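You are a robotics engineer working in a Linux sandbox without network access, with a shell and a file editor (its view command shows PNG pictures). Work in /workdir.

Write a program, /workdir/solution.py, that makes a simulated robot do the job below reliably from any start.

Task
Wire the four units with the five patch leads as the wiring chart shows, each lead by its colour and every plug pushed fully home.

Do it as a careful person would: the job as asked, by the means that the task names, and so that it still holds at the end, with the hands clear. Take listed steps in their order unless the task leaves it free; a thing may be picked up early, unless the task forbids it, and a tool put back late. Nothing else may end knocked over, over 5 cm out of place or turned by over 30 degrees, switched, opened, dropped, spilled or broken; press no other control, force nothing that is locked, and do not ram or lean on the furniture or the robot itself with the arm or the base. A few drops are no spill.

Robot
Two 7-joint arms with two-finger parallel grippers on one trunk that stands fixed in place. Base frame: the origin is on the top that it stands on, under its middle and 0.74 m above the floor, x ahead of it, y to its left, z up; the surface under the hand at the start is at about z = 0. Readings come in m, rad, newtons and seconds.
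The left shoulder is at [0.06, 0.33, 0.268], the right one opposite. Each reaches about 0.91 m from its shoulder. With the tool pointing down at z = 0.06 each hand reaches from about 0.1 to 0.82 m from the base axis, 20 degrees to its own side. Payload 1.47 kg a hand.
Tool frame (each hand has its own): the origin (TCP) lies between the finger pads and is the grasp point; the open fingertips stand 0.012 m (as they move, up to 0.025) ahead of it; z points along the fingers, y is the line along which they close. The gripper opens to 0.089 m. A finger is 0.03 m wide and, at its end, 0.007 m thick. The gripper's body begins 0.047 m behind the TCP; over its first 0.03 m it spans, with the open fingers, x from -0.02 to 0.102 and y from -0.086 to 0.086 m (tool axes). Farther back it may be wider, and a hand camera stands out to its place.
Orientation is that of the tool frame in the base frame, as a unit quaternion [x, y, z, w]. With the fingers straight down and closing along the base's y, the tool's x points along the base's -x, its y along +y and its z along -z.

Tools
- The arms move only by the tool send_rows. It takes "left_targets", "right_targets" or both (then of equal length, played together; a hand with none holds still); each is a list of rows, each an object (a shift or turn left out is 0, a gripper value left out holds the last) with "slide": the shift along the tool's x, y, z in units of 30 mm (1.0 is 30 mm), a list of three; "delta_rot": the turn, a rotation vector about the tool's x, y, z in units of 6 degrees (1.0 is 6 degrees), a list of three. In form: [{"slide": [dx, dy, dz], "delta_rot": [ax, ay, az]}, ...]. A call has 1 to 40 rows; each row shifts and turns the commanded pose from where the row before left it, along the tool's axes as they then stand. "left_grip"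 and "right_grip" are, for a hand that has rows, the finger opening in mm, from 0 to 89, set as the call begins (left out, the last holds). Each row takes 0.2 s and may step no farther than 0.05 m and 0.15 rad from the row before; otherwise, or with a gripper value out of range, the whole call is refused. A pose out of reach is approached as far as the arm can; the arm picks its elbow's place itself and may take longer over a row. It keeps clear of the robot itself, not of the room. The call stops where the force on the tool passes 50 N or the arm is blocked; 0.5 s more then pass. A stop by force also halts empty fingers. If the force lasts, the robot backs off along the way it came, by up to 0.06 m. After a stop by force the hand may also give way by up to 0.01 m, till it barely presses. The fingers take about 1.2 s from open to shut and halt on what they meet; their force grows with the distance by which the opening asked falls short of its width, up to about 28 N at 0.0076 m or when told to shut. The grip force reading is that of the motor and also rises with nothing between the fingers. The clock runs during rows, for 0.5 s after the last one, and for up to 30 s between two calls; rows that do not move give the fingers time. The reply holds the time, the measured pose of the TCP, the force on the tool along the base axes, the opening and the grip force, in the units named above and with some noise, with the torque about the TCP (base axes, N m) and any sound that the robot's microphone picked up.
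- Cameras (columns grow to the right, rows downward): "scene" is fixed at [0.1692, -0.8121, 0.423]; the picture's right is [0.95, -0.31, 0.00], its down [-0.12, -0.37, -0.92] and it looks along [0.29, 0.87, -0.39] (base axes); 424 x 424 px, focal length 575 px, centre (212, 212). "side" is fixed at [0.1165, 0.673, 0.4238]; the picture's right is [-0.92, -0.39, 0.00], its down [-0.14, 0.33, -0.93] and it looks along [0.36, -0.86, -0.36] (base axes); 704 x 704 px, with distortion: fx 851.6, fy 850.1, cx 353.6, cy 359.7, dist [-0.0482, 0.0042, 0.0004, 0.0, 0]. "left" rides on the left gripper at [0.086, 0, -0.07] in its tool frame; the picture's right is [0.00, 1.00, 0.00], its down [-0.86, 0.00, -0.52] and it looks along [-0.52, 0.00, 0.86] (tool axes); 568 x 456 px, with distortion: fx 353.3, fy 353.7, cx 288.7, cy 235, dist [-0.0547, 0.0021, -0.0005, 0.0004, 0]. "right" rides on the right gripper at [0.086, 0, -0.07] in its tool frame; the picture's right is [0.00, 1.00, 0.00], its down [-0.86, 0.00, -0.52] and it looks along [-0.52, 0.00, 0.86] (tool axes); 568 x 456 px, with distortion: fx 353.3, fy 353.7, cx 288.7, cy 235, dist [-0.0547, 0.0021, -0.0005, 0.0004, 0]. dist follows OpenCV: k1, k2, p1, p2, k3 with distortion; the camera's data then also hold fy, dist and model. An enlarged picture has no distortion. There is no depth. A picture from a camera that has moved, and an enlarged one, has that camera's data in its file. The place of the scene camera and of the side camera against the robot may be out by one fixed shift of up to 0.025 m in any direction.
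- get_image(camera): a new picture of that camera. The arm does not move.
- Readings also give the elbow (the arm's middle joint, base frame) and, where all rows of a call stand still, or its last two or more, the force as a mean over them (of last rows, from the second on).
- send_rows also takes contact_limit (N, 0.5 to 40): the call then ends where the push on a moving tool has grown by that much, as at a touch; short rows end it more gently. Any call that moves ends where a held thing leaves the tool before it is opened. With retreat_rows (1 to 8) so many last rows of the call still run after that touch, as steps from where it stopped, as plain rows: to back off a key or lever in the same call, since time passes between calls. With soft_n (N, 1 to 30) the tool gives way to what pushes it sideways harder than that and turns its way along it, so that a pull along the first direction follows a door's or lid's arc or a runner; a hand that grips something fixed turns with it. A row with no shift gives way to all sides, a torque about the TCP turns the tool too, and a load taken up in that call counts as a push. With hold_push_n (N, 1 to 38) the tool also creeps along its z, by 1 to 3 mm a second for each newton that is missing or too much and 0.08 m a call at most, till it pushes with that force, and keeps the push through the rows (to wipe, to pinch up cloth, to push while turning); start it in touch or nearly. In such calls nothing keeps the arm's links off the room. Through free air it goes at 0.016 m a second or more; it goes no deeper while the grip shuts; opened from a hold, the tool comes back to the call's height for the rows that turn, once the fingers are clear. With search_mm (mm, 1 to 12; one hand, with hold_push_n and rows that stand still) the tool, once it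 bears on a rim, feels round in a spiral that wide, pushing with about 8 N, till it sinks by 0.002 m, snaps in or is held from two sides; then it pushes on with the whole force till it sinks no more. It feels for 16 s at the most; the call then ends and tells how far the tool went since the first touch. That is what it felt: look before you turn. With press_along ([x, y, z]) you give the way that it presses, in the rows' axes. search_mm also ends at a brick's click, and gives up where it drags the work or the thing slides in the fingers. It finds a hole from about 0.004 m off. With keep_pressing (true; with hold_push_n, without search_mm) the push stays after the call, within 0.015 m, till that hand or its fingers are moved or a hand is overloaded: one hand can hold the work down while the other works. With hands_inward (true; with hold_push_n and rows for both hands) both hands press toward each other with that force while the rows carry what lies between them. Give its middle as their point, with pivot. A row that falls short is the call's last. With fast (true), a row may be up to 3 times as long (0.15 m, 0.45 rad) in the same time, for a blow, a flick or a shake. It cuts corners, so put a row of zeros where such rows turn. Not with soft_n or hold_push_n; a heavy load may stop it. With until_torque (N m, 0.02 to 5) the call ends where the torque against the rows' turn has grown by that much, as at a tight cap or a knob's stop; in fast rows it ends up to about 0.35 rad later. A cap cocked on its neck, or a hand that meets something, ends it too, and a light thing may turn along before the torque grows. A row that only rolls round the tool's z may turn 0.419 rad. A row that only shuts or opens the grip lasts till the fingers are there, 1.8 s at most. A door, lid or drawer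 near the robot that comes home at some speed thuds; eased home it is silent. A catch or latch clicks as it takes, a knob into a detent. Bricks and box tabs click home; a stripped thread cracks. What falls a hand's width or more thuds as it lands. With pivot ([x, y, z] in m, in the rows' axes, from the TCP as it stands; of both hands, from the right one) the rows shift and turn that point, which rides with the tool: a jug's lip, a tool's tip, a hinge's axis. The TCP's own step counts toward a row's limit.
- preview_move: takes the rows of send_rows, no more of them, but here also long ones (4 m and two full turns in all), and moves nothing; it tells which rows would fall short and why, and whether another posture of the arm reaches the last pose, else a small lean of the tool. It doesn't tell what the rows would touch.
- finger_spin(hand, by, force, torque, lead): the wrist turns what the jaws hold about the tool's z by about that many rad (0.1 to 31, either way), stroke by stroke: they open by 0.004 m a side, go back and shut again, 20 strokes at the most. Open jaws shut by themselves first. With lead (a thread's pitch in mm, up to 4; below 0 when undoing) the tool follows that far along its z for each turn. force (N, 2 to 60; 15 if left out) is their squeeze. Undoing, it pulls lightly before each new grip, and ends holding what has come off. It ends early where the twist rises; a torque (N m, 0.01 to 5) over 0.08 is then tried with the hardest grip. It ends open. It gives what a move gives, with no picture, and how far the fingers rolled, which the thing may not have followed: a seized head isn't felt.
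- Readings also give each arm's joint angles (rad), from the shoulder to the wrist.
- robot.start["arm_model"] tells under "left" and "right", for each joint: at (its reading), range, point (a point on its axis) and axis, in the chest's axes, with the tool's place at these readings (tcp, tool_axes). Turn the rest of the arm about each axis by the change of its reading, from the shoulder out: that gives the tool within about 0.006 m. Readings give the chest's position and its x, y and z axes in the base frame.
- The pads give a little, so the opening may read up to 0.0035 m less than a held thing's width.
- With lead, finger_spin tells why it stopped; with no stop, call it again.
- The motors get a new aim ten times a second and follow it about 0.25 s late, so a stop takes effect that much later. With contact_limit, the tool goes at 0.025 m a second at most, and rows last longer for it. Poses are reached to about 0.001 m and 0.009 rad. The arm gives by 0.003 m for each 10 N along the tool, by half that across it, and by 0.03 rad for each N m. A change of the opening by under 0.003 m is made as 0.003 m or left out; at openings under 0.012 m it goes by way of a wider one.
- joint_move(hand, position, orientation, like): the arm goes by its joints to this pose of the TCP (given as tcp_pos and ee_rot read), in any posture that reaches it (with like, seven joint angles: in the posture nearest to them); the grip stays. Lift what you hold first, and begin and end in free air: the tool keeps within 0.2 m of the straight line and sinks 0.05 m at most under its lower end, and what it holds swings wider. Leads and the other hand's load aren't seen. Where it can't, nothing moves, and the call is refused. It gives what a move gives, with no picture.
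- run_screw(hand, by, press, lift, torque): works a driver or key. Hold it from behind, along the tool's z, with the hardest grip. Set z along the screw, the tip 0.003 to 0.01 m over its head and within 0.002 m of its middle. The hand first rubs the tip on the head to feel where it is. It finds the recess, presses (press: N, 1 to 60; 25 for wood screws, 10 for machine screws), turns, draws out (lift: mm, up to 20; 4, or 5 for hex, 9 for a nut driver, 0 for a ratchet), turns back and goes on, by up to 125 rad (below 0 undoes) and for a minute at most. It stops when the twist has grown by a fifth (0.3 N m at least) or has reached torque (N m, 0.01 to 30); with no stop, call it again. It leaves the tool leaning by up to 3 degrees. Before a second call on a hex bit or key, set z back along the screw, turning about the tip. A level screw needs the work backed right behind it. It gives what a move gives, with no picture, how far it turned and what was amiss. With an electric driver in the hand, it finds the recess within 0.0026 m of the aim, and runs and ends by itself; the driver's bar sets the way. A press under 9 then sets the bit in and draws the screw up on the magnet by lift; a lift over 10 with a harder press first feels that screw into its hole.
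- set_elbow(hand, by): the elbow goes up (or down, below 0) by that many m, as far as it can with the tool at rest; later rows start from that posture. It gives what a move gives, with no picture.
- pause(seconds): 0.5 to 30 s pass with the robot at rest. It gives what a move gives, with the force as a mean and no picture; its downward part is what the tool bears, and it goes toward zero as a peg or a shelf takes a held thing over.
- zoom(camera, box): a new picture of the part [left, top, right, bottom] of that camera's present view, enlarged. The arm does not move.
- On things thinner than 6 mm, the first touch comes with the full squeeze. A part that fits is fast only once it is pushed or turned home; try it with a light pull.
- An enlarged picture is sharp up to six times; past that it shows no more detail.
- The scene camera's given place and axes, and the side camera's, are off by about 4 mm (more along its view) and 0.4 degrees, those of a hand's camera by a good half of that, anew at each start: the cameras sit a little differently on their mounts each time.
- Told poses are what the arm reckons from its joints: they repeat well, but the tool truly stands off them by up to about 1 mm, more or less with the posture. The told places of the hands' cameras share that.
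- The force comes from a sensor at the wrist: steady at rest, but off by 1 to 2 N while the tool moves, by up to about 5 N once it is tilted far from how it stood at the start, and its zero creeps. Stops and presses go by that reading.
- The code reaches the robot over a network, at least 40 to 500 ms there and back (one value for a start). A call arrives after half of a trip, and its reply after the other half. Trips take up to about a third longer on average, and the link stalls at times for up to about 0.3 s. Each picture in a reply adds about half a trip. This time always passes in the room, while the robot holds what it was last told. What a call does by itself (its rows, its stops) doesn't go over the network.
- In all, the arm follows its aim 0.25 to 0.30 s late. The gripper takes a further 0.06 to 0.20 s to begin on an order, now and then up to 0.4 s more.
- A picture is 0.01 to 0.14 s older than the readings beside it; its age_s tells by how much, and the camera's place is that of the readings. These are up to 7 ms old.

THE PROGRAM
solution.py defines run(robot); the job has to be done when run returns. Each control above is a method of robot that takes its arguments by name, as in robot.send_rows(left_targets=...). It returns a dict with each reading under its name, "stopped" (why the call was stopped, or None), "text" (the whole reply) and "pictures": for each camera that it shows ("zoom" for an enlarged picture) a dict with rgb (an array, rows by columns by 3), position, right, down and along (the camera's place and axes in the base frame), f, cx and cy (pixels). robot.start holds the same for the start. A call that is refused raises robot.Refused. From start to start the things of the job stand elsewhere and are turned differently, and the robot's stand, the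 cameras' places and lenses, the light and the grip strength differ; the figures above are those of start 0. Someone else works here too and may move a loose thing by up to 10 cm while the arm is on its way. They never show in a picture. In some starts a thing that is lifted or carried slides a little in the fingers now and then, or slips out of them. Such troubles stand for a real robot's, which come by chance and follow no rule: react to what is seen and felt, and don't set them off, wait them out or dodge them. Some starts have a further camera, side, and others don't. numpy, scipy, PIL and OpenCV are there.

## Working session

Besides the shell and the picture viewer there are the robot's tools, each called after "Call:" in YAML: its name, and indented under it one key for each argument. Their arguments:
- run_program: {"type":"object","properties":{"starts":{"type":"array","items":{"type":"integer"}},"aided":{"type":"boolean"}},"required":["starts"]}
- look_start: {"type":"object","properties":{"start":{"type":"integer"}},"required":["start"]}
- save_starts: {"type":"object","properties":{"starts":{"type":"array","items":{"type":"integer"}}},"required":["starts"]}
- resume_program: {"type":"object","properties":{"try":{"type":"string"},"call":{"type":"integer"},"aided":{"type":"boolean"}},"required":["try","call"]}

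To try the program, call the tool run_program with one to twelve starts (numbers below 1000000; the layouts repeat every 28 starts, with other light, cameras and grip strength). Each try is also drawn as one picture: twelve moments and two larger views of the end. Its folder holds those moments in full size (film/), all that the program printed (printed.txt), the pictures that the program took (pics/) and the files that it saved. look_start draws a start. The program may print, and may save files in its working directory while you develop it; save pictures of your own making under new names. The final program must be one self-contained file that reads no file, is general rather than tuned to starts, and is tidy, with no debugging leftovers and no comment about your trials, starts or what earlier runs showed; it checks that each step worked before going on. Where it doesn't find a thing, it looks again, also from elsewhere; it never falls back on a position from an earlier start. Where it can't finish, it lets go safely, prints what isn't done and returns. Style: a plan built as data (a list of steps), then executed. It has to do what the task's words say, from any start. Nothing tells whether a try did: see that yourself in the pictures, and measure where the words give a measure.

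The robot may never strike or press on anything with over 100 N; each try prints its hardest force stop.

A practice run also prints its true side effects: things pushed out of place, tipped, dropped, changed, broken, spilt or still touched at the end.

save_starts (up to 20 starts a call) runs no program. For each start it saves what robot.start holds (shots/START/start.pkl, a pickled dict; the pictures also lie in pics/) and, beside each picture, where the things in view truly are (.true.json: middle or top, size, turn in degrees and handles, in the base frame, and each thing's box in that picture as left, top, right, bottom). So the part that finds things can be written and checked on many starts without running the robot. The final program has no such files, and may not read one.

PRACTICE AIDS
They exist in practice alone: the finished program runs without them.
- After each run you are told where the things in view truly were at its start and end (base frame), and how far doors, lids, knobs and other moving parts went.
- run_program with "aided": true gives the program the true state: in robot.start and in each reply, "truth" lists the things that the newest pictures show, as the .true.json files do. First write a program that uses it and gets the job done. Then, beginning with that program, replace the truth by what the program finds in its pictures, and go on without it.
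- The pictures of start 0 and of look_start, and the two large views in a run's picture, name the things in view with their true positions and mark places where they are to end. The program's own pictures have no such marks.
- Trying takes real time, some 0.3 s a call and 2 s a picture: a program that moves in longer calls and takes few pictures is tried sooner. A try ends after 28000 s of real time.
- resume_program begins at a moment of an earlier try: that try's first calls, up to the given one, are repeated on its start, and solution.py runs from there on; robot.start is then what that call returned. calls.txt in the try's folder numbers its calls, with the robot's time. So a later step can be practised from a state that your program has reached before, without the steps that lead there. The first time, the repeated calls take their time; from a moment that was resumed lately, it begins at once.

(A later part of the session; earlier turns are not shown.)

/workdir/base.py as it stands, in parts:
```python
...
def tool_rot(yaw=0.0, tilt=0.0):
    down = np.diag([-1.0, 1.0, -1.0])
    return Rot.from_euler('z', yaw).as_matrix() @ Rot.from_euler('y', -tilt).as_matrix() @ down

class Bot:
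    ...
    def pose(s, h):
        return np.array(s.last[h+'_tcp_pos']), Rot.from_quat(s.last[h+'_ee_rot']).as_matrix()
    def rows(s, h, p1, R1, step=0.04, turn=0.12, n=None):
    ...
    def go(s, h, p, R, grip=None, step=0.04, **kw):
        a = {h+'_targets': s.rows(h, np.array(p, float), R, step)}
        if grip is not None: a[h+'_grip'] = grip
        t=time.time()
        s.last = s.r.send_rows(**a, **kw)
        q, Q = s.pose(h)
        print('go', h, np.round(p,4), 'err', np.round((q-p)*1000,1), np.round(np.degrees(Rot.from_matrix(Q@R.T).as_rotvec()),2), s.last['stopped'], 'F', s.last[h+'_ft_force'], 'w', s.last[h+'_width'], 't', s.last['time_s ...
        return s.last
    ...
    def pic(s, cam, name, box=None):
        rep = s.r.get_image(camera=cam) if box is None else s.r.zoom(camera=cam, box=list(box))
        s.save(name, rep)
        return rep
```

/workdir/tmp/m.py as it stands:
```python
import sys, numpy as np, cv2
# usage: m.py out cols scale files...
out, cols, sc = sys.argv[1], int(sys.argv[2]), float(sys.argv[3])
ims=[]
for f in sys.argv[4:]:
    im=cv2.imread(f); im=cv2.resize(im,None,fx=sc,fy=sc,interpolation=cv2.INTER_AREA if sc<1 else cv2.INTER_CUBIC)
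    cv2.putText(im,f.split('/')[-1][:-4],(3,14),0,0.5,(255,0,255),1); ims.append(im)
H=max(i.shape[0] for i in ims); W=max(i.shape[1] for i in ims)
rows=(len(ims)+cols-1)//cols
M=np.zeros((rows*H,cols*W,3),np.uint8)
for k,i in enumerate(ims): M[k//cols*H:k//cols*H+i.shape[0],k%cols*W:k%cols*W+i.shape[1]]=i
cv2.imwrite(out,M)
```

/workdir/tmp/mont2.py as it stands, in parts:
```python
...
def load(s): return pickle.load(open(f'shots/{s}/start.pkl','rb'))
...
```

View /workdir/tmp/a.png

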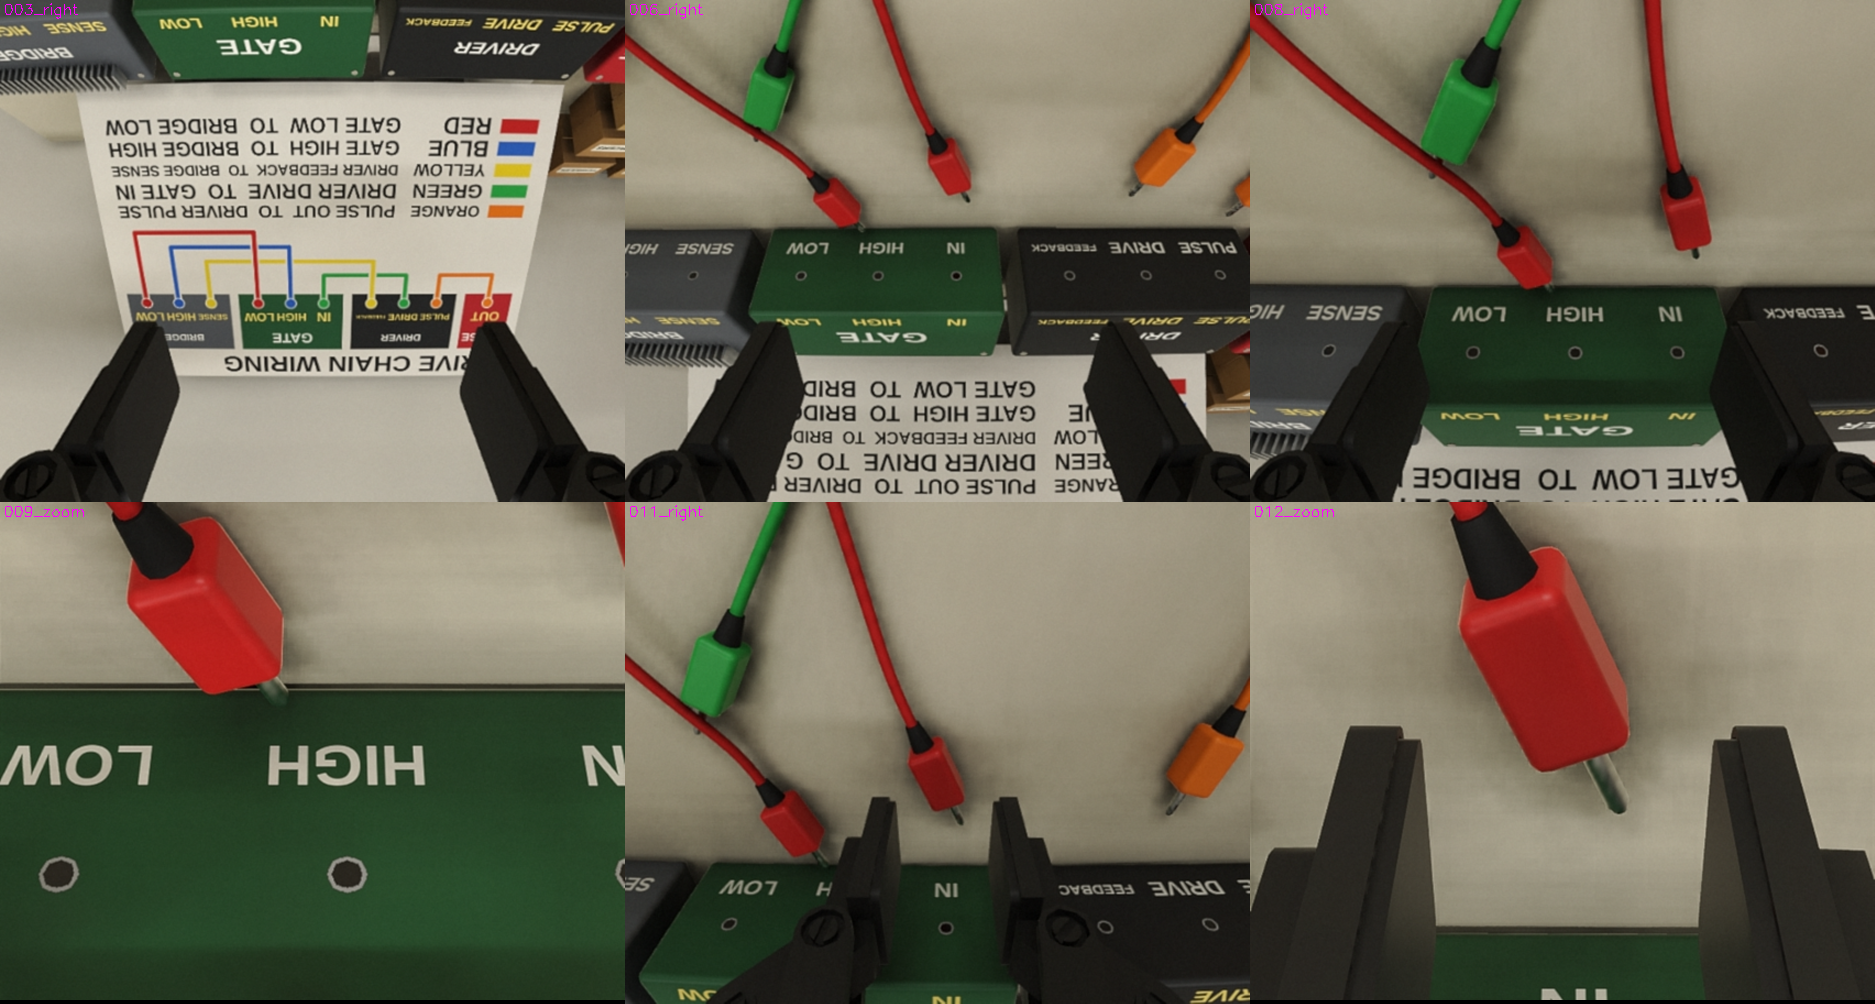

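```bash
cd /workdir; cat > tmp/cam.py <<'E'
import numpy as np, cv2, pickle
class Cam:
    def __init__(s, d):
        s.rgb=d['rgb']; s.p=np.array(d['position'],float)
        R=np.array([d['right'],d['down'],d['along']],float); u,_,vt=np.linalg.svd(R); s.R=u@vt
        s.K=np.array([[d['f'],0,d['cx']],[0,d.get('fy',d['f']),d['cy']],[0,0,1.]]); s.d=np.array(d.get('dist',np.zeros(5)),float)
    def proj(s,P):
        P=np.asarray(P,float); c=(P.reshape(-1,3)-s.p)@s.R.T
        return cv2.projectPoints(c,np.zeros(3),np.zeros(3),s.K,s.d)[0].reshape(P.shape[:-1]+(2,))
    def ray(s,uv):
        uv=np.asarray(uv,float); n=cv2.undistortPoints(uv.reshape(-1,1,2),s.K,s.d).reshape(-1,2)
        r=np.c_[n,np.ones(len(n))]@s.R; r/=np.linalg.norm(r,axis=1)[:,None]
        return r.reshape(uv.shape[:-1]+(3,))
    def hit(s,uv,ax,v):
        r=s.ray(uv); return s.p+r*((v-s.p[ax])/r[...,ax])[...,None]
def L(f): 
    d=pickle.load(open(f,'rb')); return Cam(list(d['pictures'].values())[0])
def tri(obs):
    A=np.zeros((3,3));b=np.zeros(3)
    for c,uv in obs:
        r=c.ray(uv); M=np.eye(3)-np.outer(r,r); A+=M;b+=M@c.p
    X=np.linalg.solve(A,b); return X,[np.round(c.proj(X)-uv,1) for c,uv in obs]
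E
cat > tmp/t1.py <<'E'
import sys; sys.path.insert(0,'tmp')
from cam import *
D='runs/003_start0/'
f,n,nz,p,pz=[L(D+k+'.pkl') for k in ['front','near','nearz','plug','plugz']]
k=1.1
def F(x,y): return (f,np.array([x-625,y])/k)
def N(x,y): return (n,np.array([x-1250,y])/k)
def P(x,y): return (p,np.array([x-625,y-502])/k)
print('LOW',tri([F(801,275.5),N(1473,352.5),P(729,924)]))
print('HIGH',tri([F(878,275.5),N(1575,352.5)]))
print('IN',tri([F(956.5,275.5),N(1677.5,352.5),P(946,928)]))
print('FB',tri([F(1070,275.5),N(1820.5,351),P(1106,927)]))
print('DRIVE',tri([F(1146,275.5),P(1210,924.5)]))
print('SENSE',tri([F(693,275.5),N(1328.5,351)]))
for x in (0.455,0.46):
  print(x, nz.hit(np.array([[328,372],[367,372],[334,372],[361,372],[347,184],[347,190]])/k,0,x), n.hit(np.array([[1575-1250,404],[1432-1250,288],[1714-1250,288]])/k,0,x))
# plug
print(pz.hit(np.array([[1622-1250,812-502],[1500-1250,590-502],[1478-1250,514-502]])/k,2,0.007))
print(pz.hit(np.array([[1543-1250,771-502],[1628-1250,745-502],[1462-1250,628-502],[1556-1250,607-502]])/k,2,0.014))
E
python3 tmp/t1.py
```

```text
LOW (array([ 0.45905507, -0.13040791,  0.03347313]), [array([-0.3, -0.4]), array([0.3, 0.1]), array([-0. ,  0.6])])
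HIGH (array([ 0.46149669, -0.08709595,  0.03220084]), [array([ 0.1, -0.1]), array([-0.1,  0.2])])
IN (array([ 0.4597232 , -0.04304348,  0.03312477]), [array([-0.4, -0.4]), array([0.2, 0. ]), array([0.3, 0.6])])
FB (array([0.46036893, 0.02107305, 0.03287539]), [array([-0.1, -0.5]), array([ 0.3, -0.2]), array([-0.1,  0.9])])
DRIVE (array([0.4578709 , 0.06307532, 0.03457801]), [array([-0.3, -0.5]), array([0.6, 0.7])])
SENSE (array([ 0.46172037, -0.19552238,  0.03233146]), [array([-0.2,  0.1]), array([ 0.2, -0.1])])
0.455 [[ 0.455      -0.08988452  0.03525663]
 [ 0.455      -0.08414445  0.03525348]
 [ 0.455      -0.08900155  0.03525615]
 [ 0.455      -0.08502765  0.03525396]
 [ 0.455      -0.08666035  0.00163201]
 [ 0.455      -0.08667574  0.00284102]] [[ 0.455      -0.0874847   0.05642386]
 [ 0.455      -0.15357456  0.00308809]
 [ 0.455      -0.02162089  0.00291857]]
0.46 [[ 0.46       -0.08985721  0.03290421]
 [ 0.46       -0.0839249   0.03290095]
 [ 0.46       -0.08894467  0.03290371]
 [ 0.46       -0.08483769  0.03290145]
 [ 0.46       -0.08652507 -0.00184649]
 [ 0.46       -0.08654097 -0.00059699]] [[ 4.60000000e-01 -8.73702483e-02  5.47825649e-02]
 [ 4.60000000e-01 -1.55674915e-01 -3.40588226e-04]
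 [ 4.60000000e-01 -1.92992045e-02 -5.15799095e-04]]
[[ 0.42837438 -0.03667343  0.007     ]
 [ 0.39370797 -0.05239771  0.007     ]
 [ 0.38356122 -0.05470115  0.007     ]]
[[ 0.41577815 -0.04722892  0.014     ]
 [ 0.41166855 -0.03671767  0.014     ]
 [ 0.3948014  -0.05649974  0.014     ]
 [ 0.39193504 -0.04560181  0.014     ]]
```

View /workdir/runs/003_start0/pics/013_zoom.png

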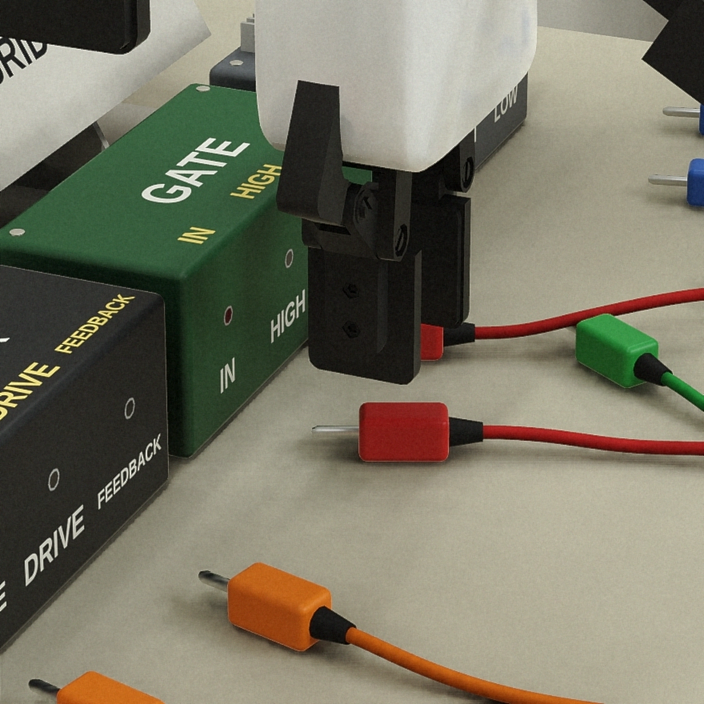

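```bash
cd /workdir; cat base.py > solution.py; cat >> solution.py <<'E'

def run(robot):
    b = Bot(robot)
    b.go('left', [0.35, 0.30, 0.25], tool_rot())
    h='right'
    R=tool_rot()
    for w in (40, 26, 14, 0):
        b.go(h, [0.33, 0.0, 0.035], R, grip=w)
        b.go(h, [0.33, 0.0, 0.033], R)
        b.last = robot.send_rows(right_targets=b.rows(h, np.array([0.33,0,0.015]), R, n=18), contact_limit=3)
        print(w, b.last['stopped'], b.last['right_tcp_pos'], b.last['right_ft_force'], b.last['right_width'])
        b.last = robot.pause(seconds=0.5)
        print(w, b.last['stopped'], b.last['right_tcp_pos'], b.last['right_ft_force'], b.last['right_width'])
        b.go(h, [0.33, 0.0, 0.04], R)
    yaw=np.radians(23); d=np.array([np.cos(yaw),np.sin(yaw),0])
    c=np.array([0.409,-0.046,0])-0.0025*d
    R=tool_rot(yaw)
    g=c-0.005*d
    b.go(h, g+[0,0,0.06], R, grip=28)
    b.go(h, g+[0,0,0.0275], R, step=0.015)
    b.pic(h,'open',[214, 220, 364, 370])
    r=b.last = robot.send_rows(right_targets=[{}], right_grip=0)
    print(r['text'])
    b.pic(h,'shut',[214, 220, 364, 370])
    b.go(h, g+[0,0,0.0275+0.026], R, step=0.015)
    b.pic(h,'lift',[214, 220, 364, 370])
    R=tool_rot()
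    b.go(h, [0.46-0.031-0.01, -0.087, 0.0275+0.026], R, step=0.015)
    b.pic(h,'pre',[214, 220, 364, 370])
    b.pic(h,'pre0')
    b.pic('side', 'sidez', [270, 340, 400, 470])
    r=b.last=robot.send_rows(right_targets=b.rows(h, np.array([0.46-0.031+0.016, -0.087, 0.0535]), R, n=26), contact_limit=4)
    print(r['text'])
    b.pic(h,'touch',[214, 220, 364, 370])
    b.pic('side', 'sidez2', [270, 340, 400, 470])
    r=b.last=robot.send_rows(right_targets=[{}]*5, hold_push_n=20, search_mm=4, press_along=[-1,0,0])
    print(r['text'])
    b.pic(h,'in',[214, 220, 364, 370])
    b.pic('side', 'sidez3', [270, 340, 400, 470])
    r=b.last = robot.send_rows(right_targets=[{}], right_grip=26)
    print(r['text'])
    p,_=b.pose(h)
    b.go(h, p+[0,0,0.04], R, step=0.015)
    b.pic(h,'out',[214, 180, 364, 330])
    b.pic('side', 'sidez4', [270, 340, 400, 470])
E
```

```text
(no output)
```

Call:
run_program:
  starts: [0]
  aided: true

```text
start 0: the program ran to its end; ended at 58 s after 42 calls; force stops 0; side effects: none; picture: runs/004_start0/film.png
truly, at the start (base frame, m): orange patch lead middle [0.298, 0.093, 0.003]; orange patch plug middle [0.419, 0.118, 0.007], turned -104.0 degrees; orange patch plug middle [0.403, 0.054, 0.007], turned -104.0 degrees; green patch lead middle [0.254, -0.092, 0.003]; green patch plug middle [0.368, -0.124, 0.007], turned -122.0 degrees; green patch plug middle [0.333, -0.18, 0.007], turned -122.0 degrees; yellow patch lead middle [0.238, 0.158, 0.003]; yellow patch plug middle [0.349, 0.201, 0.007], turned -85.0 degrees; yellow patch plug middle [0.355, 0.135, 0.007], turned -85.0 degrees; blue patch lead middle [0.27, -0.319, 0.003]; blue patch plug middle [0.374, -0.262, 0.007], turned -77.0 degrees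; blue patch plug middle [0.389, -0.326, 0.007], turned -77.0 degrees; red patch lead middle [0.318, -0.121, 0.009]; red patch plug middle [0.409, -0.046, 0.007], turned -67.0 degrees; red patch plug middle [0.434, -0.107, 0.007], turned -67.0 degrees; wiring chart middle [0.647, -0.05, 0.148], turned -90.0 degrees
truly, at the end (base frame, m): orange patch lead middle [0.298, 0.093, 0.003]; orange patch plug middle [0.419, 0.118, 0.007], turned -104.0 degrees; orange patch plug middle [0.403, 0.054, 0.007], turned -104.0 degrees; green patch lead middle [0.254, -0.092, 0.003]; green patch plug middle [0.368, -0.124, 0.007], turned -122.0 degrees; green patch plug middle [0.333, -0.18, 0.007], turned -122.0 degrees; yellow patch lead middle [0.238, 0.158, 0.003]; yellow patch plug middle [0.349, 0.201, 0.007], turned -85.0 degrees; yellow patch plug middle [0.355, 0.135, 0.007], turned -85.0 degrees; blue patch lead middle [0.27, -0.319, 0.003]; blue patch plug middle [0.374, -0.262, 0.007], turned -77.0 degrees; blue patch plug middle [0.389, -0.326, 0.007], turned -77.0 degrees; red patch lead middle [0.335, -0.116, 0.016]; red patch plug middle [0.45, -0.088, 0.036], turned -90.0 degrees; red patch plug middle [0.434, -0.107, 0.007], turned -67.0 degrees; wiring chart middle [0.647, -0.05, 0.148], turned -90.0 degrees
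nger_force: 27.9
right_joint angles: [1.169, 0.258, -0.576, 2.342, 0.25, 0.597, -2.745]
right_elbow: [0.1322, -0.2329, 0.54]
right joints allow a turn about the tool's z of: [6.283, -0.349]
chest position: [0.0001, 0.0001, 0.268]
chest axes: [[1.0, 0.0, 0.0], [0.0, 1.0, 0.0], [0.0, 0.0, 1.0]]
stopped in row 14 (right hand): the force on the tool changed by as much as was asked; the commanded pose now lies on the row's line, as far along as the tool got
time_s: 53.8
left_tcp_pos: [0.3503, 0.2998, 0.2497]
left_ee_rot: [-0.001, 1.0, 0.0, 0.001]
left_ft_force: [-0.1, -0.2, 0.0]
left_mean force: [0.05, -0.03, -0.1]
left_moment: [0.03, -0.01, 0.0]
left_width: 0.0889
left_finger_force: 0.1
left_joint angles: [0.831, -0.785, -0.569, 2.524, -0.403, 1.335, -2.635]
left_elbow: [-0.0381, 0.479, 0.507]
right_tcp_pos: [0.4433, -0.0882, 0.0573]
right_ee_rot: [-0.003, 1.0, 0.001, -0.02]
right_ft_force: [-1.7, 0.1, 0.0]
right_mean force: [-8.47, 0.11, 0.48]
right_moment: [-0.02, -0.04, -0.03]
right_width: 0.014
right_finger_force: 27.3
right_joint angles: [1.093, 0.288, -0.536, 2.264, 0.269, 0.679, -2.789]
right_elbow: [0.142, -0.2299, 0.5362]
right joints allow a turn about the tool's z of: [6.283, -0.349]
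the right tool went since the first touch: [0.0142, -0.0012, 0.0056]
chest position: [0.0001, 0.0001, 0.268]
chest axes: [[1.0, 0.0, 0.0], [0.0, 1.0, 0.0], [0.0, 0.0, 1.0]]
heard: snap
stopped in row 5 (right hand): it sank and bears again, or is held from two sides; the commanded pose is now the measured one
time_s: 55.9
left_tcp_pos: [0.3503, 0.2998, 0.2497]
left_ee_rot: [-0.001, 1.0, 0.0, 0.001]
left_ft_force: [0.1, -0.2, -0.1]
left_mean force: [0.05, -0.05, -0.2]
left_moment: [0.03, 0.01, 0.0]
left_width: 0.0889
left_finger_force: 0.1
left_joint angles: [0.831, -0.785, -0.569, 2.524, -0.403, 1.335, -2.635]
left_elbow: [-0.0381, 0.479, 0.507]
right_tcp_pos: [0.4434, -0.0882, 0.0573]
right_ee_rot: [-0.003, 1.0, 0.0, -0.019]
right_ft_force: [-0.2, 0.1, 0.0]
right_mean force: [-0.44, 0.13, -0.03]
right_moment: [-0.01, -0.02, 0.01]
right_width: 0.0261
right_finger_force: 0.0
right_joint angles: [1.093, 0.288, -0.538, 2.264, 0.269, 0.679, -2.789]
right_elbow: [0.142, -0.2299, 0.5362]
right joints allow a turn about the tool's z of: [6.283, -0.349]
chest position: [0.0001, 0.0001, 0.268]
chest axes: [[1.0, 0.0, 0.0], [0.0, 1.0, 0.0], [0.0, 0.0, 1.0]]
go right [ 0.4434 -0.0882  0.0973] err [-0.5  0.3  0.2] [-0.11  0.11  0.11] None F [-0.1, 0.1, -0.1] w 0.0261 t 57.2 [] 0.6
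```

```bash
cd /workdir; grep -v -E "^left_|chest|elbow|joint" runs/004_start0/printed.txt; cat runs/004_start0/calls.txt | tail -22 | tr '\n' ';'; P=runs/004_start0/pics; python3 tmp/m.py tmp/a.png 4 0.7 $P/*zoom.png $(ls $P/*right.png | tail -1)
```

```text
go left [0.35 0.3  0.25] err [ 0.3 -0.1 -0.3] [-0.11 -0.11  0.11] None F [0.0, -0.1, -0.1] w 0.0889 t 1.8 [] 0.9
go right [0.33  0.    0.035] err [ 0.5 -0.9 -0.1] [-0.23  0.23 -0.11] None F [0.3, 0.0, 0.2] w 0.0406 t 4.3 [] 1.4
go right [0.33  0.    0.033] err [-1.2  0.8  0. ] [ 0.11 -0.34  0.  ] None F [-0.5, -0.4, -0.2] w 0.0406 t 5.2 [] 0.6
40 stopped in row 12 (right hand): the force on the tool changed by as much as was asked; the commanded pose now lies on the row's line, as far along as the tool got [0.3307, 0.0011, 0.0239] [-0.2, -0.2, 0.7] 0.0406
40 None [0.3307, 0.0011, 0.0239] [0.0, -0.1, 0.6] 0.0406
go right [0.33 0.   0.04] err [-0.3 -0.   0.5] [0.   0.34 0.  ] None F [-0.1, 0.4, 0.4] w 0.0406 t 10.5 [] 0.5
go right [0.33  0.    0.035] err [-0.1 -0.1 -0.9] [-0.23 -0.23  0.  ] None F [0.0, -0.1, 0.2] w 0.0265 t 11.4 [] 0.6
go right [0.33  0.    0.033] err [-0.3 -0.5 -0.1] [0.34 0.23 0.  ] None F [-0.2, -0.1, 0.0] w 0.0265 t 12.3 [] 0.4
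26 stopped in row 11 (right hand): the force on the tool changed by as much as was asked; the commanded pose now lies on the row's line, as far along as the tool got [0.3304, -0.0003, 0.0247] [-0.4, -0.3, 0.7] 0.0265
26 None [0.3304, -0.0003, 0.0247] [-0.2, -0.3, 0.6] 0.0265
go right [0.33 0.   0.04] err [-0.5  0.3  0.3] [ 0.   -0.34  0.  ] None F [0.0, 0.0, 0.1] w 0.0265 t 17.5 [] 0.6
go right [0.33  0.    0.035] err [ 0.3 -0.2 -0.6] [0.23 0.23 0.  ] None F [-0.2, -0.1, 0.1] w 0.0144 t 19.0 [] 0.6
go right [0.33  0.    0.033] err [ 0.2 -0.3  0.5] [ 0.   -0.34  0.  ] None F [-0.1, -0.1, -0.1] w 0.0144 t 19.9 [] 0.4
14 stopped in row 10 (right hand): the force on the tool changed by as much as was asked; the commanded pose now lies on the row's line, as far along as the tool got [0.3299, 0.0001, 0.0248] [0.1, -0.1, 0.0] 0.0144
14 None [0.3299, 0.0001, 0.0249] [0.0, -0.1, 0.0] 0.0144
go right [0.33 0.   0.04] err [-0.3 -0.5  0.1] [-0.34  0.34  0.  ] None F [-0.2, -0.3, -0.1] w 0.0144 t 24.8 [] 0.5
go right [0.33  0.    0.035] err [0.4 0.2 0.2] [0.23 0.23 0.  ] None F [-0.1, -0.1, 0.1] w 0.0 t 26.2 [] 0.7
go right [0.33  0.    0.033] err [-0.5  0.6 -0.2] [ 0.   -0.34  0.  ] None F [0.0, -0.1, 0.0] w 0.0 t 27.1 [] 0.5
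0 stopped in row 11 (right hand): the force on the tool changed by as much as was asked; the commanded pose now lies on the row's line, as far along as the tool got [0.3299, -0.0001, 0.024] [0.0, 0.1, 0.4] 0.0
0 None [0.3299, -0.0001, 0.024] [-0.1, -0.2, 0.3] 0.0
go right [0.33 0.   0.04] err [-0.6  0.1 -0.2] [-0.23  0.23  0.11] None F [-0.2, 0.7, 0.2] w 0.0 t 32.2 [] 0.5
go right [ 0.4021 -0.0489  0.06  ] err [ 1.  -0.1  0. ] [ 0.2   0.16 -0.04] None F [-0.2, 0.3, -0.2] w 0.0281 t 33.7 [] 0.8
go right [ 0.4021 -0.0489  0.0275] err [-1.1  0.1 -0.2] [ 0.2   0.16 -0.16] None F [-0.1, 0.3, 0.0] w 0.0281 t 35.0 [] 0.6
time_s: 36.6
right_tcp_pos: [0.4009, -0.049, 0.0275]
right_ee_rot: [-0.199, 0.98, 0.0, 0.003]
right_ft_force: [-0.4, 0.1, 0.0]
right_mean force: [-0.24, 0.04, 0.07]
right_moment: [-0.01, -0.05, 0.0]
right_width: 0.014
right_finger_force: 28.0
go right [ 0.4021 -0.0489  0.0535] err [0.9 0.1 1. ] [-0.16  0.2  -0.16] None F [-0.1, 0.2, 0.1] w 0.014 t 38.0 [] 1.3
go right [ 0.419  -0.087   0.0535] err [-0.4 -0.4 -0.8] [0.34 0.11 0.  ] None F [-0.3, 0.1, -0.1] w 0.014 t 39.8 [] 2.1
time_s: 44.2
right_tcp_pos: [0.4284, -0.0869, 0.0518]
right_ee_rot: [-0.002, 1.0, 0.0, 0.0]
right_ft_force: [-0.8, 0.3, -0.3]
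right_moment: [-0.01, -0.01, 0.01]
right_width: 0.014
right_finger_force: 27.9
stopped in row 14 (right hand): the force on the tool changed by as much as was asked; the commanded pose now lies on the row's line, as far along as the tool got
time_s: 53.8
right_tcp_pos: [0.4433, -0.0882, 0.0573]
right_ee_rot: [-0.003, 1.0, 0.001, -0.02]
right_ft_force: [-1.7, 0.1, 0.0]
right_mean force: [-8.47, 0.11, 0.48]
right_moment: [-0.02, -0.04, -0.03]
right_width: 0.014
right_finger_force: 27.3
the right tool went since the first touch: [0.0142, -0.0012, 0.0056]
heard: snap
stopped in row 5 (right hand): it sank and bears again, or is held from two sides; the commanded pose is now the measured one
time_s: 55.9
right_tcp_pos: [0.4434, -0.0882, 0.0573]
right_ee_rot: [-0.003, 1.0, 0.0, -0.019]
right_ft_force: [-0.2, 0.1, 0.0]
right_mean force: [-0.44, 0.13, -0.03]
right_moment: [-0.01, -0.02, 0.01]
right_width: 0.0261
right_finger_force: 0.0
go right [ 0.4434 -0.0882  0.0973] err [-0.5  0.3  0.2] [-0.11  0.11  0.11] None F [-0.1, 0.1, -0.1] w 0.0261 t 57.2 [] 0.6
21 32.2 s send_rows;22 33.7 s send_rows;23 35.0 s send_rows;24 35.2 s zoom;25 36.6 s send_rows;26 36.8 s zoom;27 38.0 s send_rows;28 38.2 s zoom;29 39.8 s send_rows;30 40.0 s zoom;31 40.3 s get_image;32 40.6 s zoom;33 44.2 s send_rows;34 44.4 s zoom;35 44.7 s zoom;36 53.8 s send_rows;37 54.2 s zoom;38 54.5 s zoom;39 55.9 s send_rows;40 57.2 s send_rows;41 57.4 s zoom;42 57.7 s zoom;
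```

View /workdir/tmp/a.png

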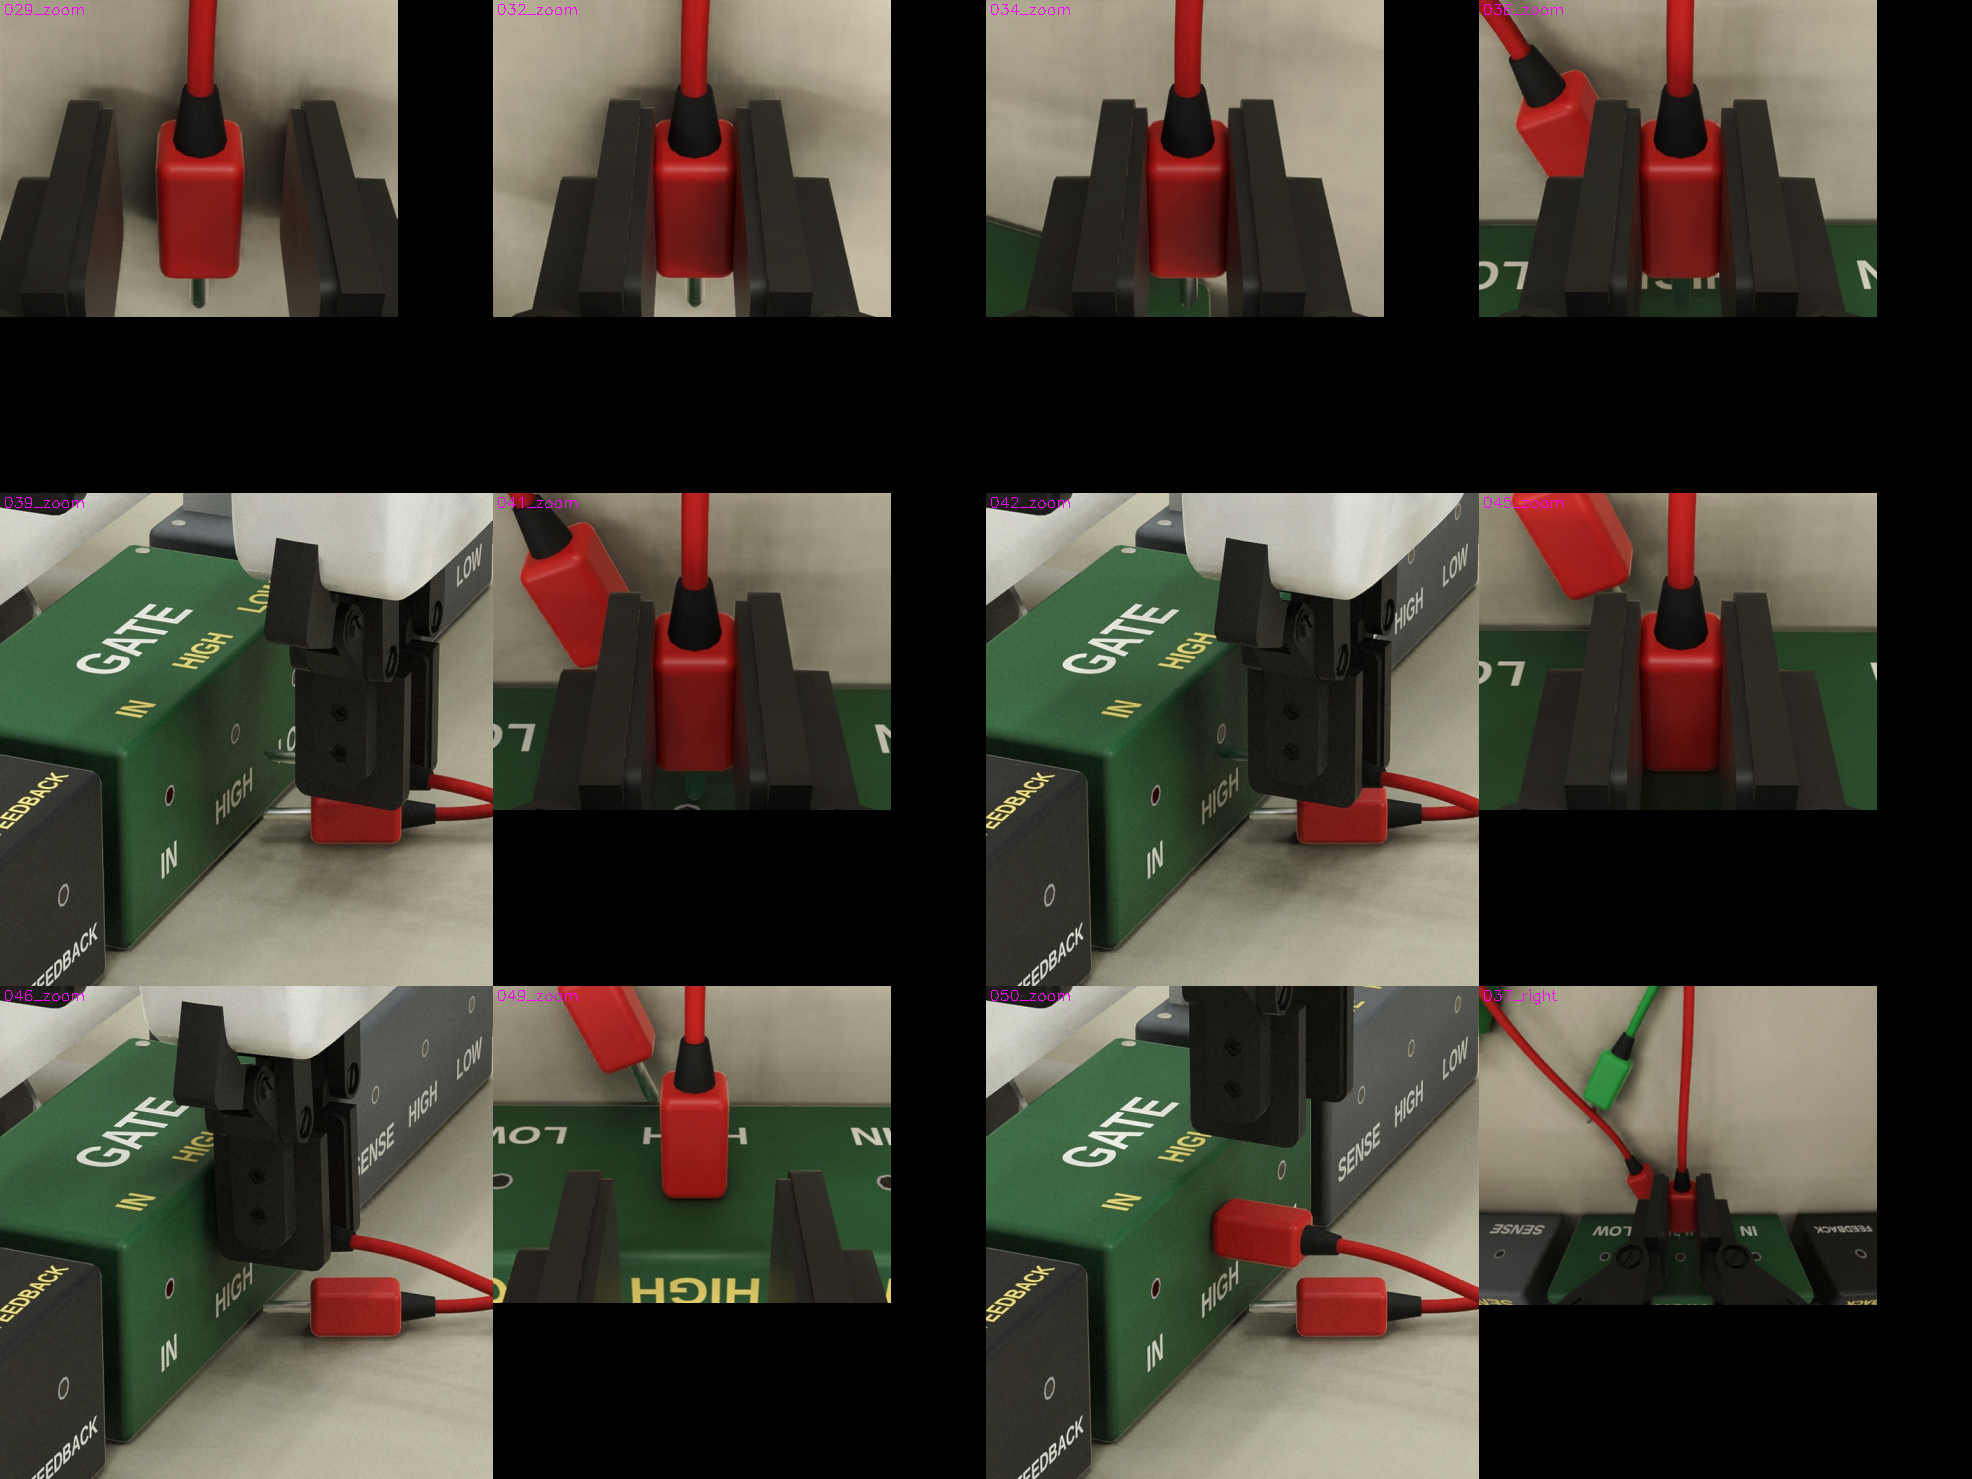

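```bash
cd /workdir; cat > tmp/kin.py <<'E'
import sys; sys.path.insert(0,'.')
import numpy as np, pickle
from base import *
d=pickle.load(open('shots/0/start.pkl','rb'))
class Kin:
    def __init__(s,m):
        s.at=np.array(m['at']); s.rng=np.array(m['range']); s.pt=np.array(m['point'])+[0,0,0.268]; s.ax=np.array(m['axis']); s.ax/=np.linalg.norm(s.ax,axis=1)[:,None]
        s.tcp=np.array(m['tcp'])+[0,0,0.268]; s.R=np.array(m['tool_axes']).T
    def fk(s,q):
        R=np.eye(3);t=np.zeros(3);P=[];A=[]
        rs=Rot.from_rotvec(s.ax*(q-s.at)[:,None]).as_matrix()
        for i in range(7):
            P.append(R@s.pt[i]+t);A.append(R@s.ax[i])
            t=t+R@(s.pt[i]-rs[i]@s.pt[i]);R=R@rs[i]
        return R@s.tcp+t,R@s.R,np.array(P),np.array(A)
    def ik(s,p,R,q0,pref=None,it=150):
        q=q0.copy(); pref=q0 if pref is None else pref
        for k in range(it):
            x,Q,P,A=s.fk(q)
            e=np.r_[p-x,0.3*Rot.from_matrix(R@Q.T).as_rotvec()]
            J=np.vstack([np.cross(A,x-P).T,0.3*A.T])
            Ji=J.T@np.linalg.inv(J@J.T+1e-4*np.eye(6))
            dq=Ji@e+(np.eye(7)-np.linalg.pinv(J)@J)@(pref-q)*(0.3 if k<it-20 else 0)
            q=q+dq*min(1,0.3/np.abs(dq).max())
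        return q,np.linalg.norm(e),P[3]
if __name__=='__main__':
    K={h:Kin(d['arm_model'][h]) for h in ('left','right')}
    k=K['right']
    print(k.fk(np.array([1.093, 0.288, -0.536, 2.264, 0.269, 0.679, -2.789]))[0])
    for p in ([0.44,-0.33,0.057],[0.4,-0.38,0.03],[0.44,-0.087,0.057],[0.44,0.1,0.057],[0.44,0.2,0.057],[0.44,0.25,0.057],[0.44,0.3,0.057],[0.28,-0.15,0.03]):
        for pref in (k.at,k.at+[0.3,-0.4,-0.3,0,-0.4,0.2,0]):
            q,e,el=k.ik(np.array(p),tool_rot(0),k.at,np.array(pref))
            print(p,np.round(q,2),round(e,4),np.round(el,2),'max yaw',round(np.degrees(q[6]+3.054)))
E
python3 tmp/kin.py
cat base.py > solution.py; cat >> solution.py <<'E'

def run(robot):
    b = Bot(robot)
    b.go('left', [0.30, 0.42, 0.30], tool_rot())
    def go(h,p,yaw,tilt=0):
        R=tool_rot(np.radians(yaw),np.radians(tilt))
        pv=robot.preview_move(**{h+'_targets':b.rows(h,np.array(p),R)})
        print('PV',{k:v for k,v in pv.items() if k not in('truth','pictures')})
        r=b.go(h,p,R)
        print('   yaw',yaw,r[h+'_joint angles'],r[h+'_elbow'],[v for k,v in r.items() if 'allow' in k])
    h='right'
    go(h,[0.40,-0.36,0.07],0)
    go(h,[0.40,-0.36,0.07],35)
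    go(h,[0.40,-0.36,0.07],60)
    go(h,[0.43,-0.28,0.07],0)
    go(h,[0.40,-0.09,0.07],0)
    go(h,[0.40,-0.09,0.07],40)
    go(h,[0.40,-0.09,0.07],80)
    go(h,[0.40,-0.09,0.07],-60)
    go(h,[0.43,0.2,0.07],0)
    go(h,[0.43,0.3,0.09],0)
    go(h,[0.40,-0.09,0.07],0)
    go(h,[0.40,-0.09,0.07],40)
    r=b.last=robot.set_elbow(hand=h,by=-0.1); print(r['text'])
    go(h,[0.40,-0.09,0.07],60)
    go(h,[0.30,-0.42,0.3],0)
    h='left'
    go(h,[0.45,0.28,0.08],0)
    go(h,[0.45,0.28,0.08],-35)
    go(h,[0.43,-0.2,0.07],0)
    go(h,[0.43,-0.26,0.07],0)
    go(h,[0.43,0.1,0.07],0)
    go(h,[0.40,0.1,0.07],-40)
E
```

```text
[ 0.44305133 -0.08760315  0.05761746]
[0.44, -0.33, 0.057] [ 1.61 -0.67 -1.65  2.5  -0.96  0.85 -2.45] 0.0 [ 0.12 -0.51  0.5 ] max yaw 35
[0.44, -0.33, 0.057] [ 1.6  -1.07 -1.57  2.46 -1.24  1.19 -2.29] 0.0 [ 0.12 -0.59  0.41] max yaw 44
[0.4, -0.38, 0.03] [ 1.4  -0.69 -1.67  2.61 -1.09  0.79 -2.52] 0.0 [ 0.08 -0.53  0.49] max yaw 31
[0.4, -0.38, 0.03] [ 1.37 -1.1  -1.61  2.58 -1.34  1.15 -2.39] 0.0 [ 0.06 -0.6   0.4 ] max yaw 38
[0.44, -0.087, 0.057] [ 1.13  0.27 -0.55  2.31  0.24  0.62 -2.75] 0.0 [ 0.14 -0.23  0.54] max yaw 18
[0.44, -0.087, 0.057] [ 2.39 -1.08 -1.68  2.21 -1.22  1.2  -1.77] 0.0 [ 0.29 -0.47  0.4 ] max yaw 73
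[0.44, 0.1, 0.057] [ 1.15  0.59 -0.34  1.79  0.26  0.81 -2.46] 0.0 [ 0.16 -0.15  0.48] max yaw 34
[0.44, 0.1, 0.057] [ 1.19  0.6  -0.4   1.78  0.3   0.82 -2.49] 0.0 [ 0.15 -0.15  0.48] max yaw 32
[0.44, 0.2, 0.057] [ 1.14  0.83 -0.27  1.35  0.24  0.99 -2.32] 0.0 [ 0.18 -0.11  0.43] max yaw 42
[0.44, 0.2, 0.057] [ 1.16  0.84 -0.3   1.34  0.27  1.   -2.34] 0.0 [ 0.17 -0.11  0.43] max yaw 41
[0.44, 0.25, 0.057] [ 1.12  1.02 -0.24  1.01  0.22  1.14 -2.25] 0.0 [ 0.19 -0.09  0.38] max yaw 46
[0.44, 0.25, 0.057] [ 1.13  1.02 -0.26  1.01  0.24  1.14 -2.25] 0.0 [ 0.19 -0.09  0.38] max yaw 46
[0.44, 0.3, 0.057] [ 1.06  1.22 -0.09  0.63  0.09  1.29 -2.14] 0.0111 [ 0.21 -0.08  0.27] max yaw 52
[0.44, 0.3, 0.057] [ 1.06  1.24 -0.1   0.59  0.09  1.31 -2.14] 0.0115 [ 0.21 -0.08  0.27] max yaw 52
[0.28, -0.15, 0.03] [ 1.47 -0.21 -0.89  2.89 -0.42  0.42 -2.16] 0.0 [ 0.1  -0.36  0.56] max yaw 51
[0.28, -0.15, 0.03] [ 1.98 -0.94 -1.52  2.79 -1.28  1.   -1.58] 0.0 [ 0.2  -0.53  0.44] max yaw 84
```

Call:
run_program:
  starts: [0]
  aided: true

```text
start 0: the program ran to its end; ended at 53 s after 42 calls; force stops 0; side effects: none; picture: runs/005_start0/film.png
truly, at the start (base frame, m): orange patch lead middle [0.298, 0.093, 0.003]; orange patch plug middle [0.419, 0.118, 0.007], turned -104.0 degrees; orange patch plug middle [0.403, 0.054, 0.007], turned -104.0 degrees; green patch lead middle [0.254, -0.092, 0.003]; green patch plug middle [0.368, -0.124, 0.007], turned -122.0 degrees; green patch plug middle [0.333, -0.18, 0.007], turned -122.0 degrees; yellow patch lead middle [0.238, 0.158, 0.003]; yellow patch plug middle [0.349, 0.201, 0.007], turned -85.0 degrees; yellow patch plug middle [0.355, 0.135, 0.007], turned -85.0 degrees; blue patch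 lead middle [0.27, -0.319, 0.003]; blue patch plug middle [0.374, -0.262, 0.007], turned -77.0 degrees; blue patch plug middle [0.389, -0.326, 0.007], turned -77.0 degrees; red patch lead middle [0.318, -0.121, 0.009]; red patch plug middle [0.409, -0.046, 0.007], turned -67.0 degrees; red patch plug middle [0.434, -0.107, 0.007], turned -67.0 degrees; wiring chart middle [0.647, -0.05, 0.148], turned -90.0 degrees
truly, at the end (base frame, m): orange patch lead middle [0.298, 0.093, 0.003]; orange patch plug middle [0.419, 0.118, 0.007], turned -104.0 degrees; orange patch plug middle [0.403, 0.054, 0.007], turned -104.0 degrees; green patch lead middle [0.254, -0.092, 0.003]; green patch plug middle [0.368, -0.124, 0.007], turned -122.0 degrees; green patch plug middle [0.333, -0.18, 0.007], turned -122.0 degrees; yellow patch lead middle [0.238, 0.158, 0.003]; yellow patch plug middle [0.349, 0.201, 0.007], turned -85.0 degrees; yellow patch plug middle [0.355, 0.135, 0.007], turned -85.0 degrees; blue patch lead middle [0.27, -0.319, 0.003]; blue patch plug middle [0.374, -0.262, 0.007], turned -77.0 degrees; blue patch plug middle [0.389, -0.326, 0.007], turned -77.0 degrees; red patch lead middle [0.318, -0.121, 0.009]; red patch plug middle [0.409, -0.046, 0.007], turned -67.0 degrees; red patch plug middle [0.434, -0.107, 0.007], turned -67.0 degrees; small parts carton middle [0.575, 0.258, 0.045], turned -88.0 degrees
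0.613, 2.337, -0.86, 2.276, -2.232] [0.068, -0.6271, 0.283] [[6.283, -1.222]]
PV {'stopped': None, 'text': 'every row is in reach', 'every row is in reach': ''}
go left [0.45 0.28 0.08] err [-1.9  1.1 -0.8] [0.   0.34 0.11] None F [0.1, -0.1, -0.2] w 0.0889 t 41.4 [] 1.7
   yaw 0 [1.733, -0.211, -1.628, 2.505, -0.349, 0.661, -2.756] [0.122, 0.3851, 0.5539] [[0.698, -5.934]]
PV {'stopped': None, 'text': 'every row is in reach', 'every row is in reach': ''}
go left [0.45 0.28 0.08] err [ 0.1 -0.8  0.8] [-0.17 -0.55 -0.28] None F [-0.1, -0.3, 0.1] w 0.0889 t 43.5 [] 1.1
   yaw -35 [1.714, -0.675, -1.581, 2.45, -0.909, 0.911, -2.969] [0.1378, 0.5041, 0.4958] [[0.175, -6.283]]
PV {'stopped': None, 'text': 'left hand would fall short: row 10, 11, 12 (row 10: joint 1 at its end (1 is at the shoulder); short by 0.004 m and 0.0 rad; another posture of the arm reaches the last pose)', 'left hand would fall short': 'row 10, 11, 12 (row 10: joint 1 at its end (1 is at the shoulder); short by 0.004 m and 0.0 rad; another posture of the arm reaches the last pose)'}
go left [ 0.43 -0.2   0.07] err [ 4.7 84.1  0.6] [ 0.    0.34 -5.96] None F [0.0, 0.0, -0.1] w 0.0889 t 46.5 [] 1.7
   yaw 0 [3.06, -1.417, -1.58, 1.639, -1.41, 1.552, -1.693] [0.3529, 0.3011, 0.3121] [[1.222, -4.712]]
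PV {'stopped': None, 'text': 'left hand would fall short: row 1, 2, 3, 4 (row 1: joint 1 at its end (1 is at the shoulder); short by 0.036 m and 0.017 rad; another posture of the arm reaches the last pose)', 'left hand would fall short': 'row 1, 2, 3, 4 (row 1: joint 1 at its end (1 is at the shoulder); short by 0.036 m and 0.017 rad; another posture of the arm reaches the last pose)'}
go left [ 0.43 -0.26  0.07] err [  4.4 144.3   0.7] [ 0.11  0.23 -6.19] None F [0.2, -0.1, -0.2] w 0.0889 t 47.6 [] 0.5
   yaw 0 [3.06, -1.414, -1.581, 1.641, -1.41, 1.552, -1.693] [0.353, 0.3011, 0.313] [[1.222, -4.712]]
PV {'stopped': None, 'text': 'every row is in reach', 'every row is in reach': ''}
go left [0.43 0.1  0.07] err [-0.3 -1.3 -0.4] [ 0.23 -0.23  0.  ] None F [0.0, 0.3, -0.2] w 0.0889 t 50.5 [] 1.5
   yaw 0 [2.334, -1.422, -1.496, 2.243, -1.412, 1.539, -1.703] [0.2978, 0.5031, 0.3158] [[1.222, -5.411]]
PV {'stopped': None, 'text': 'every row is in reach', 'every row is in reach': ''}
go left [0.4  0.1  0.07] err [0.2 0.8 0.4] [-0.36  0.01  0.12] None F [0.1, -0.1, 0.1] w 0.0889 t 52.7 [] 1.3
   yaw -40 [2.293, -1.464, -1.466, 2.335, -1.419, 1.566, -2.346] [0.2911, 0.5139, 0.305] [[0.698, -6.109]]
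```

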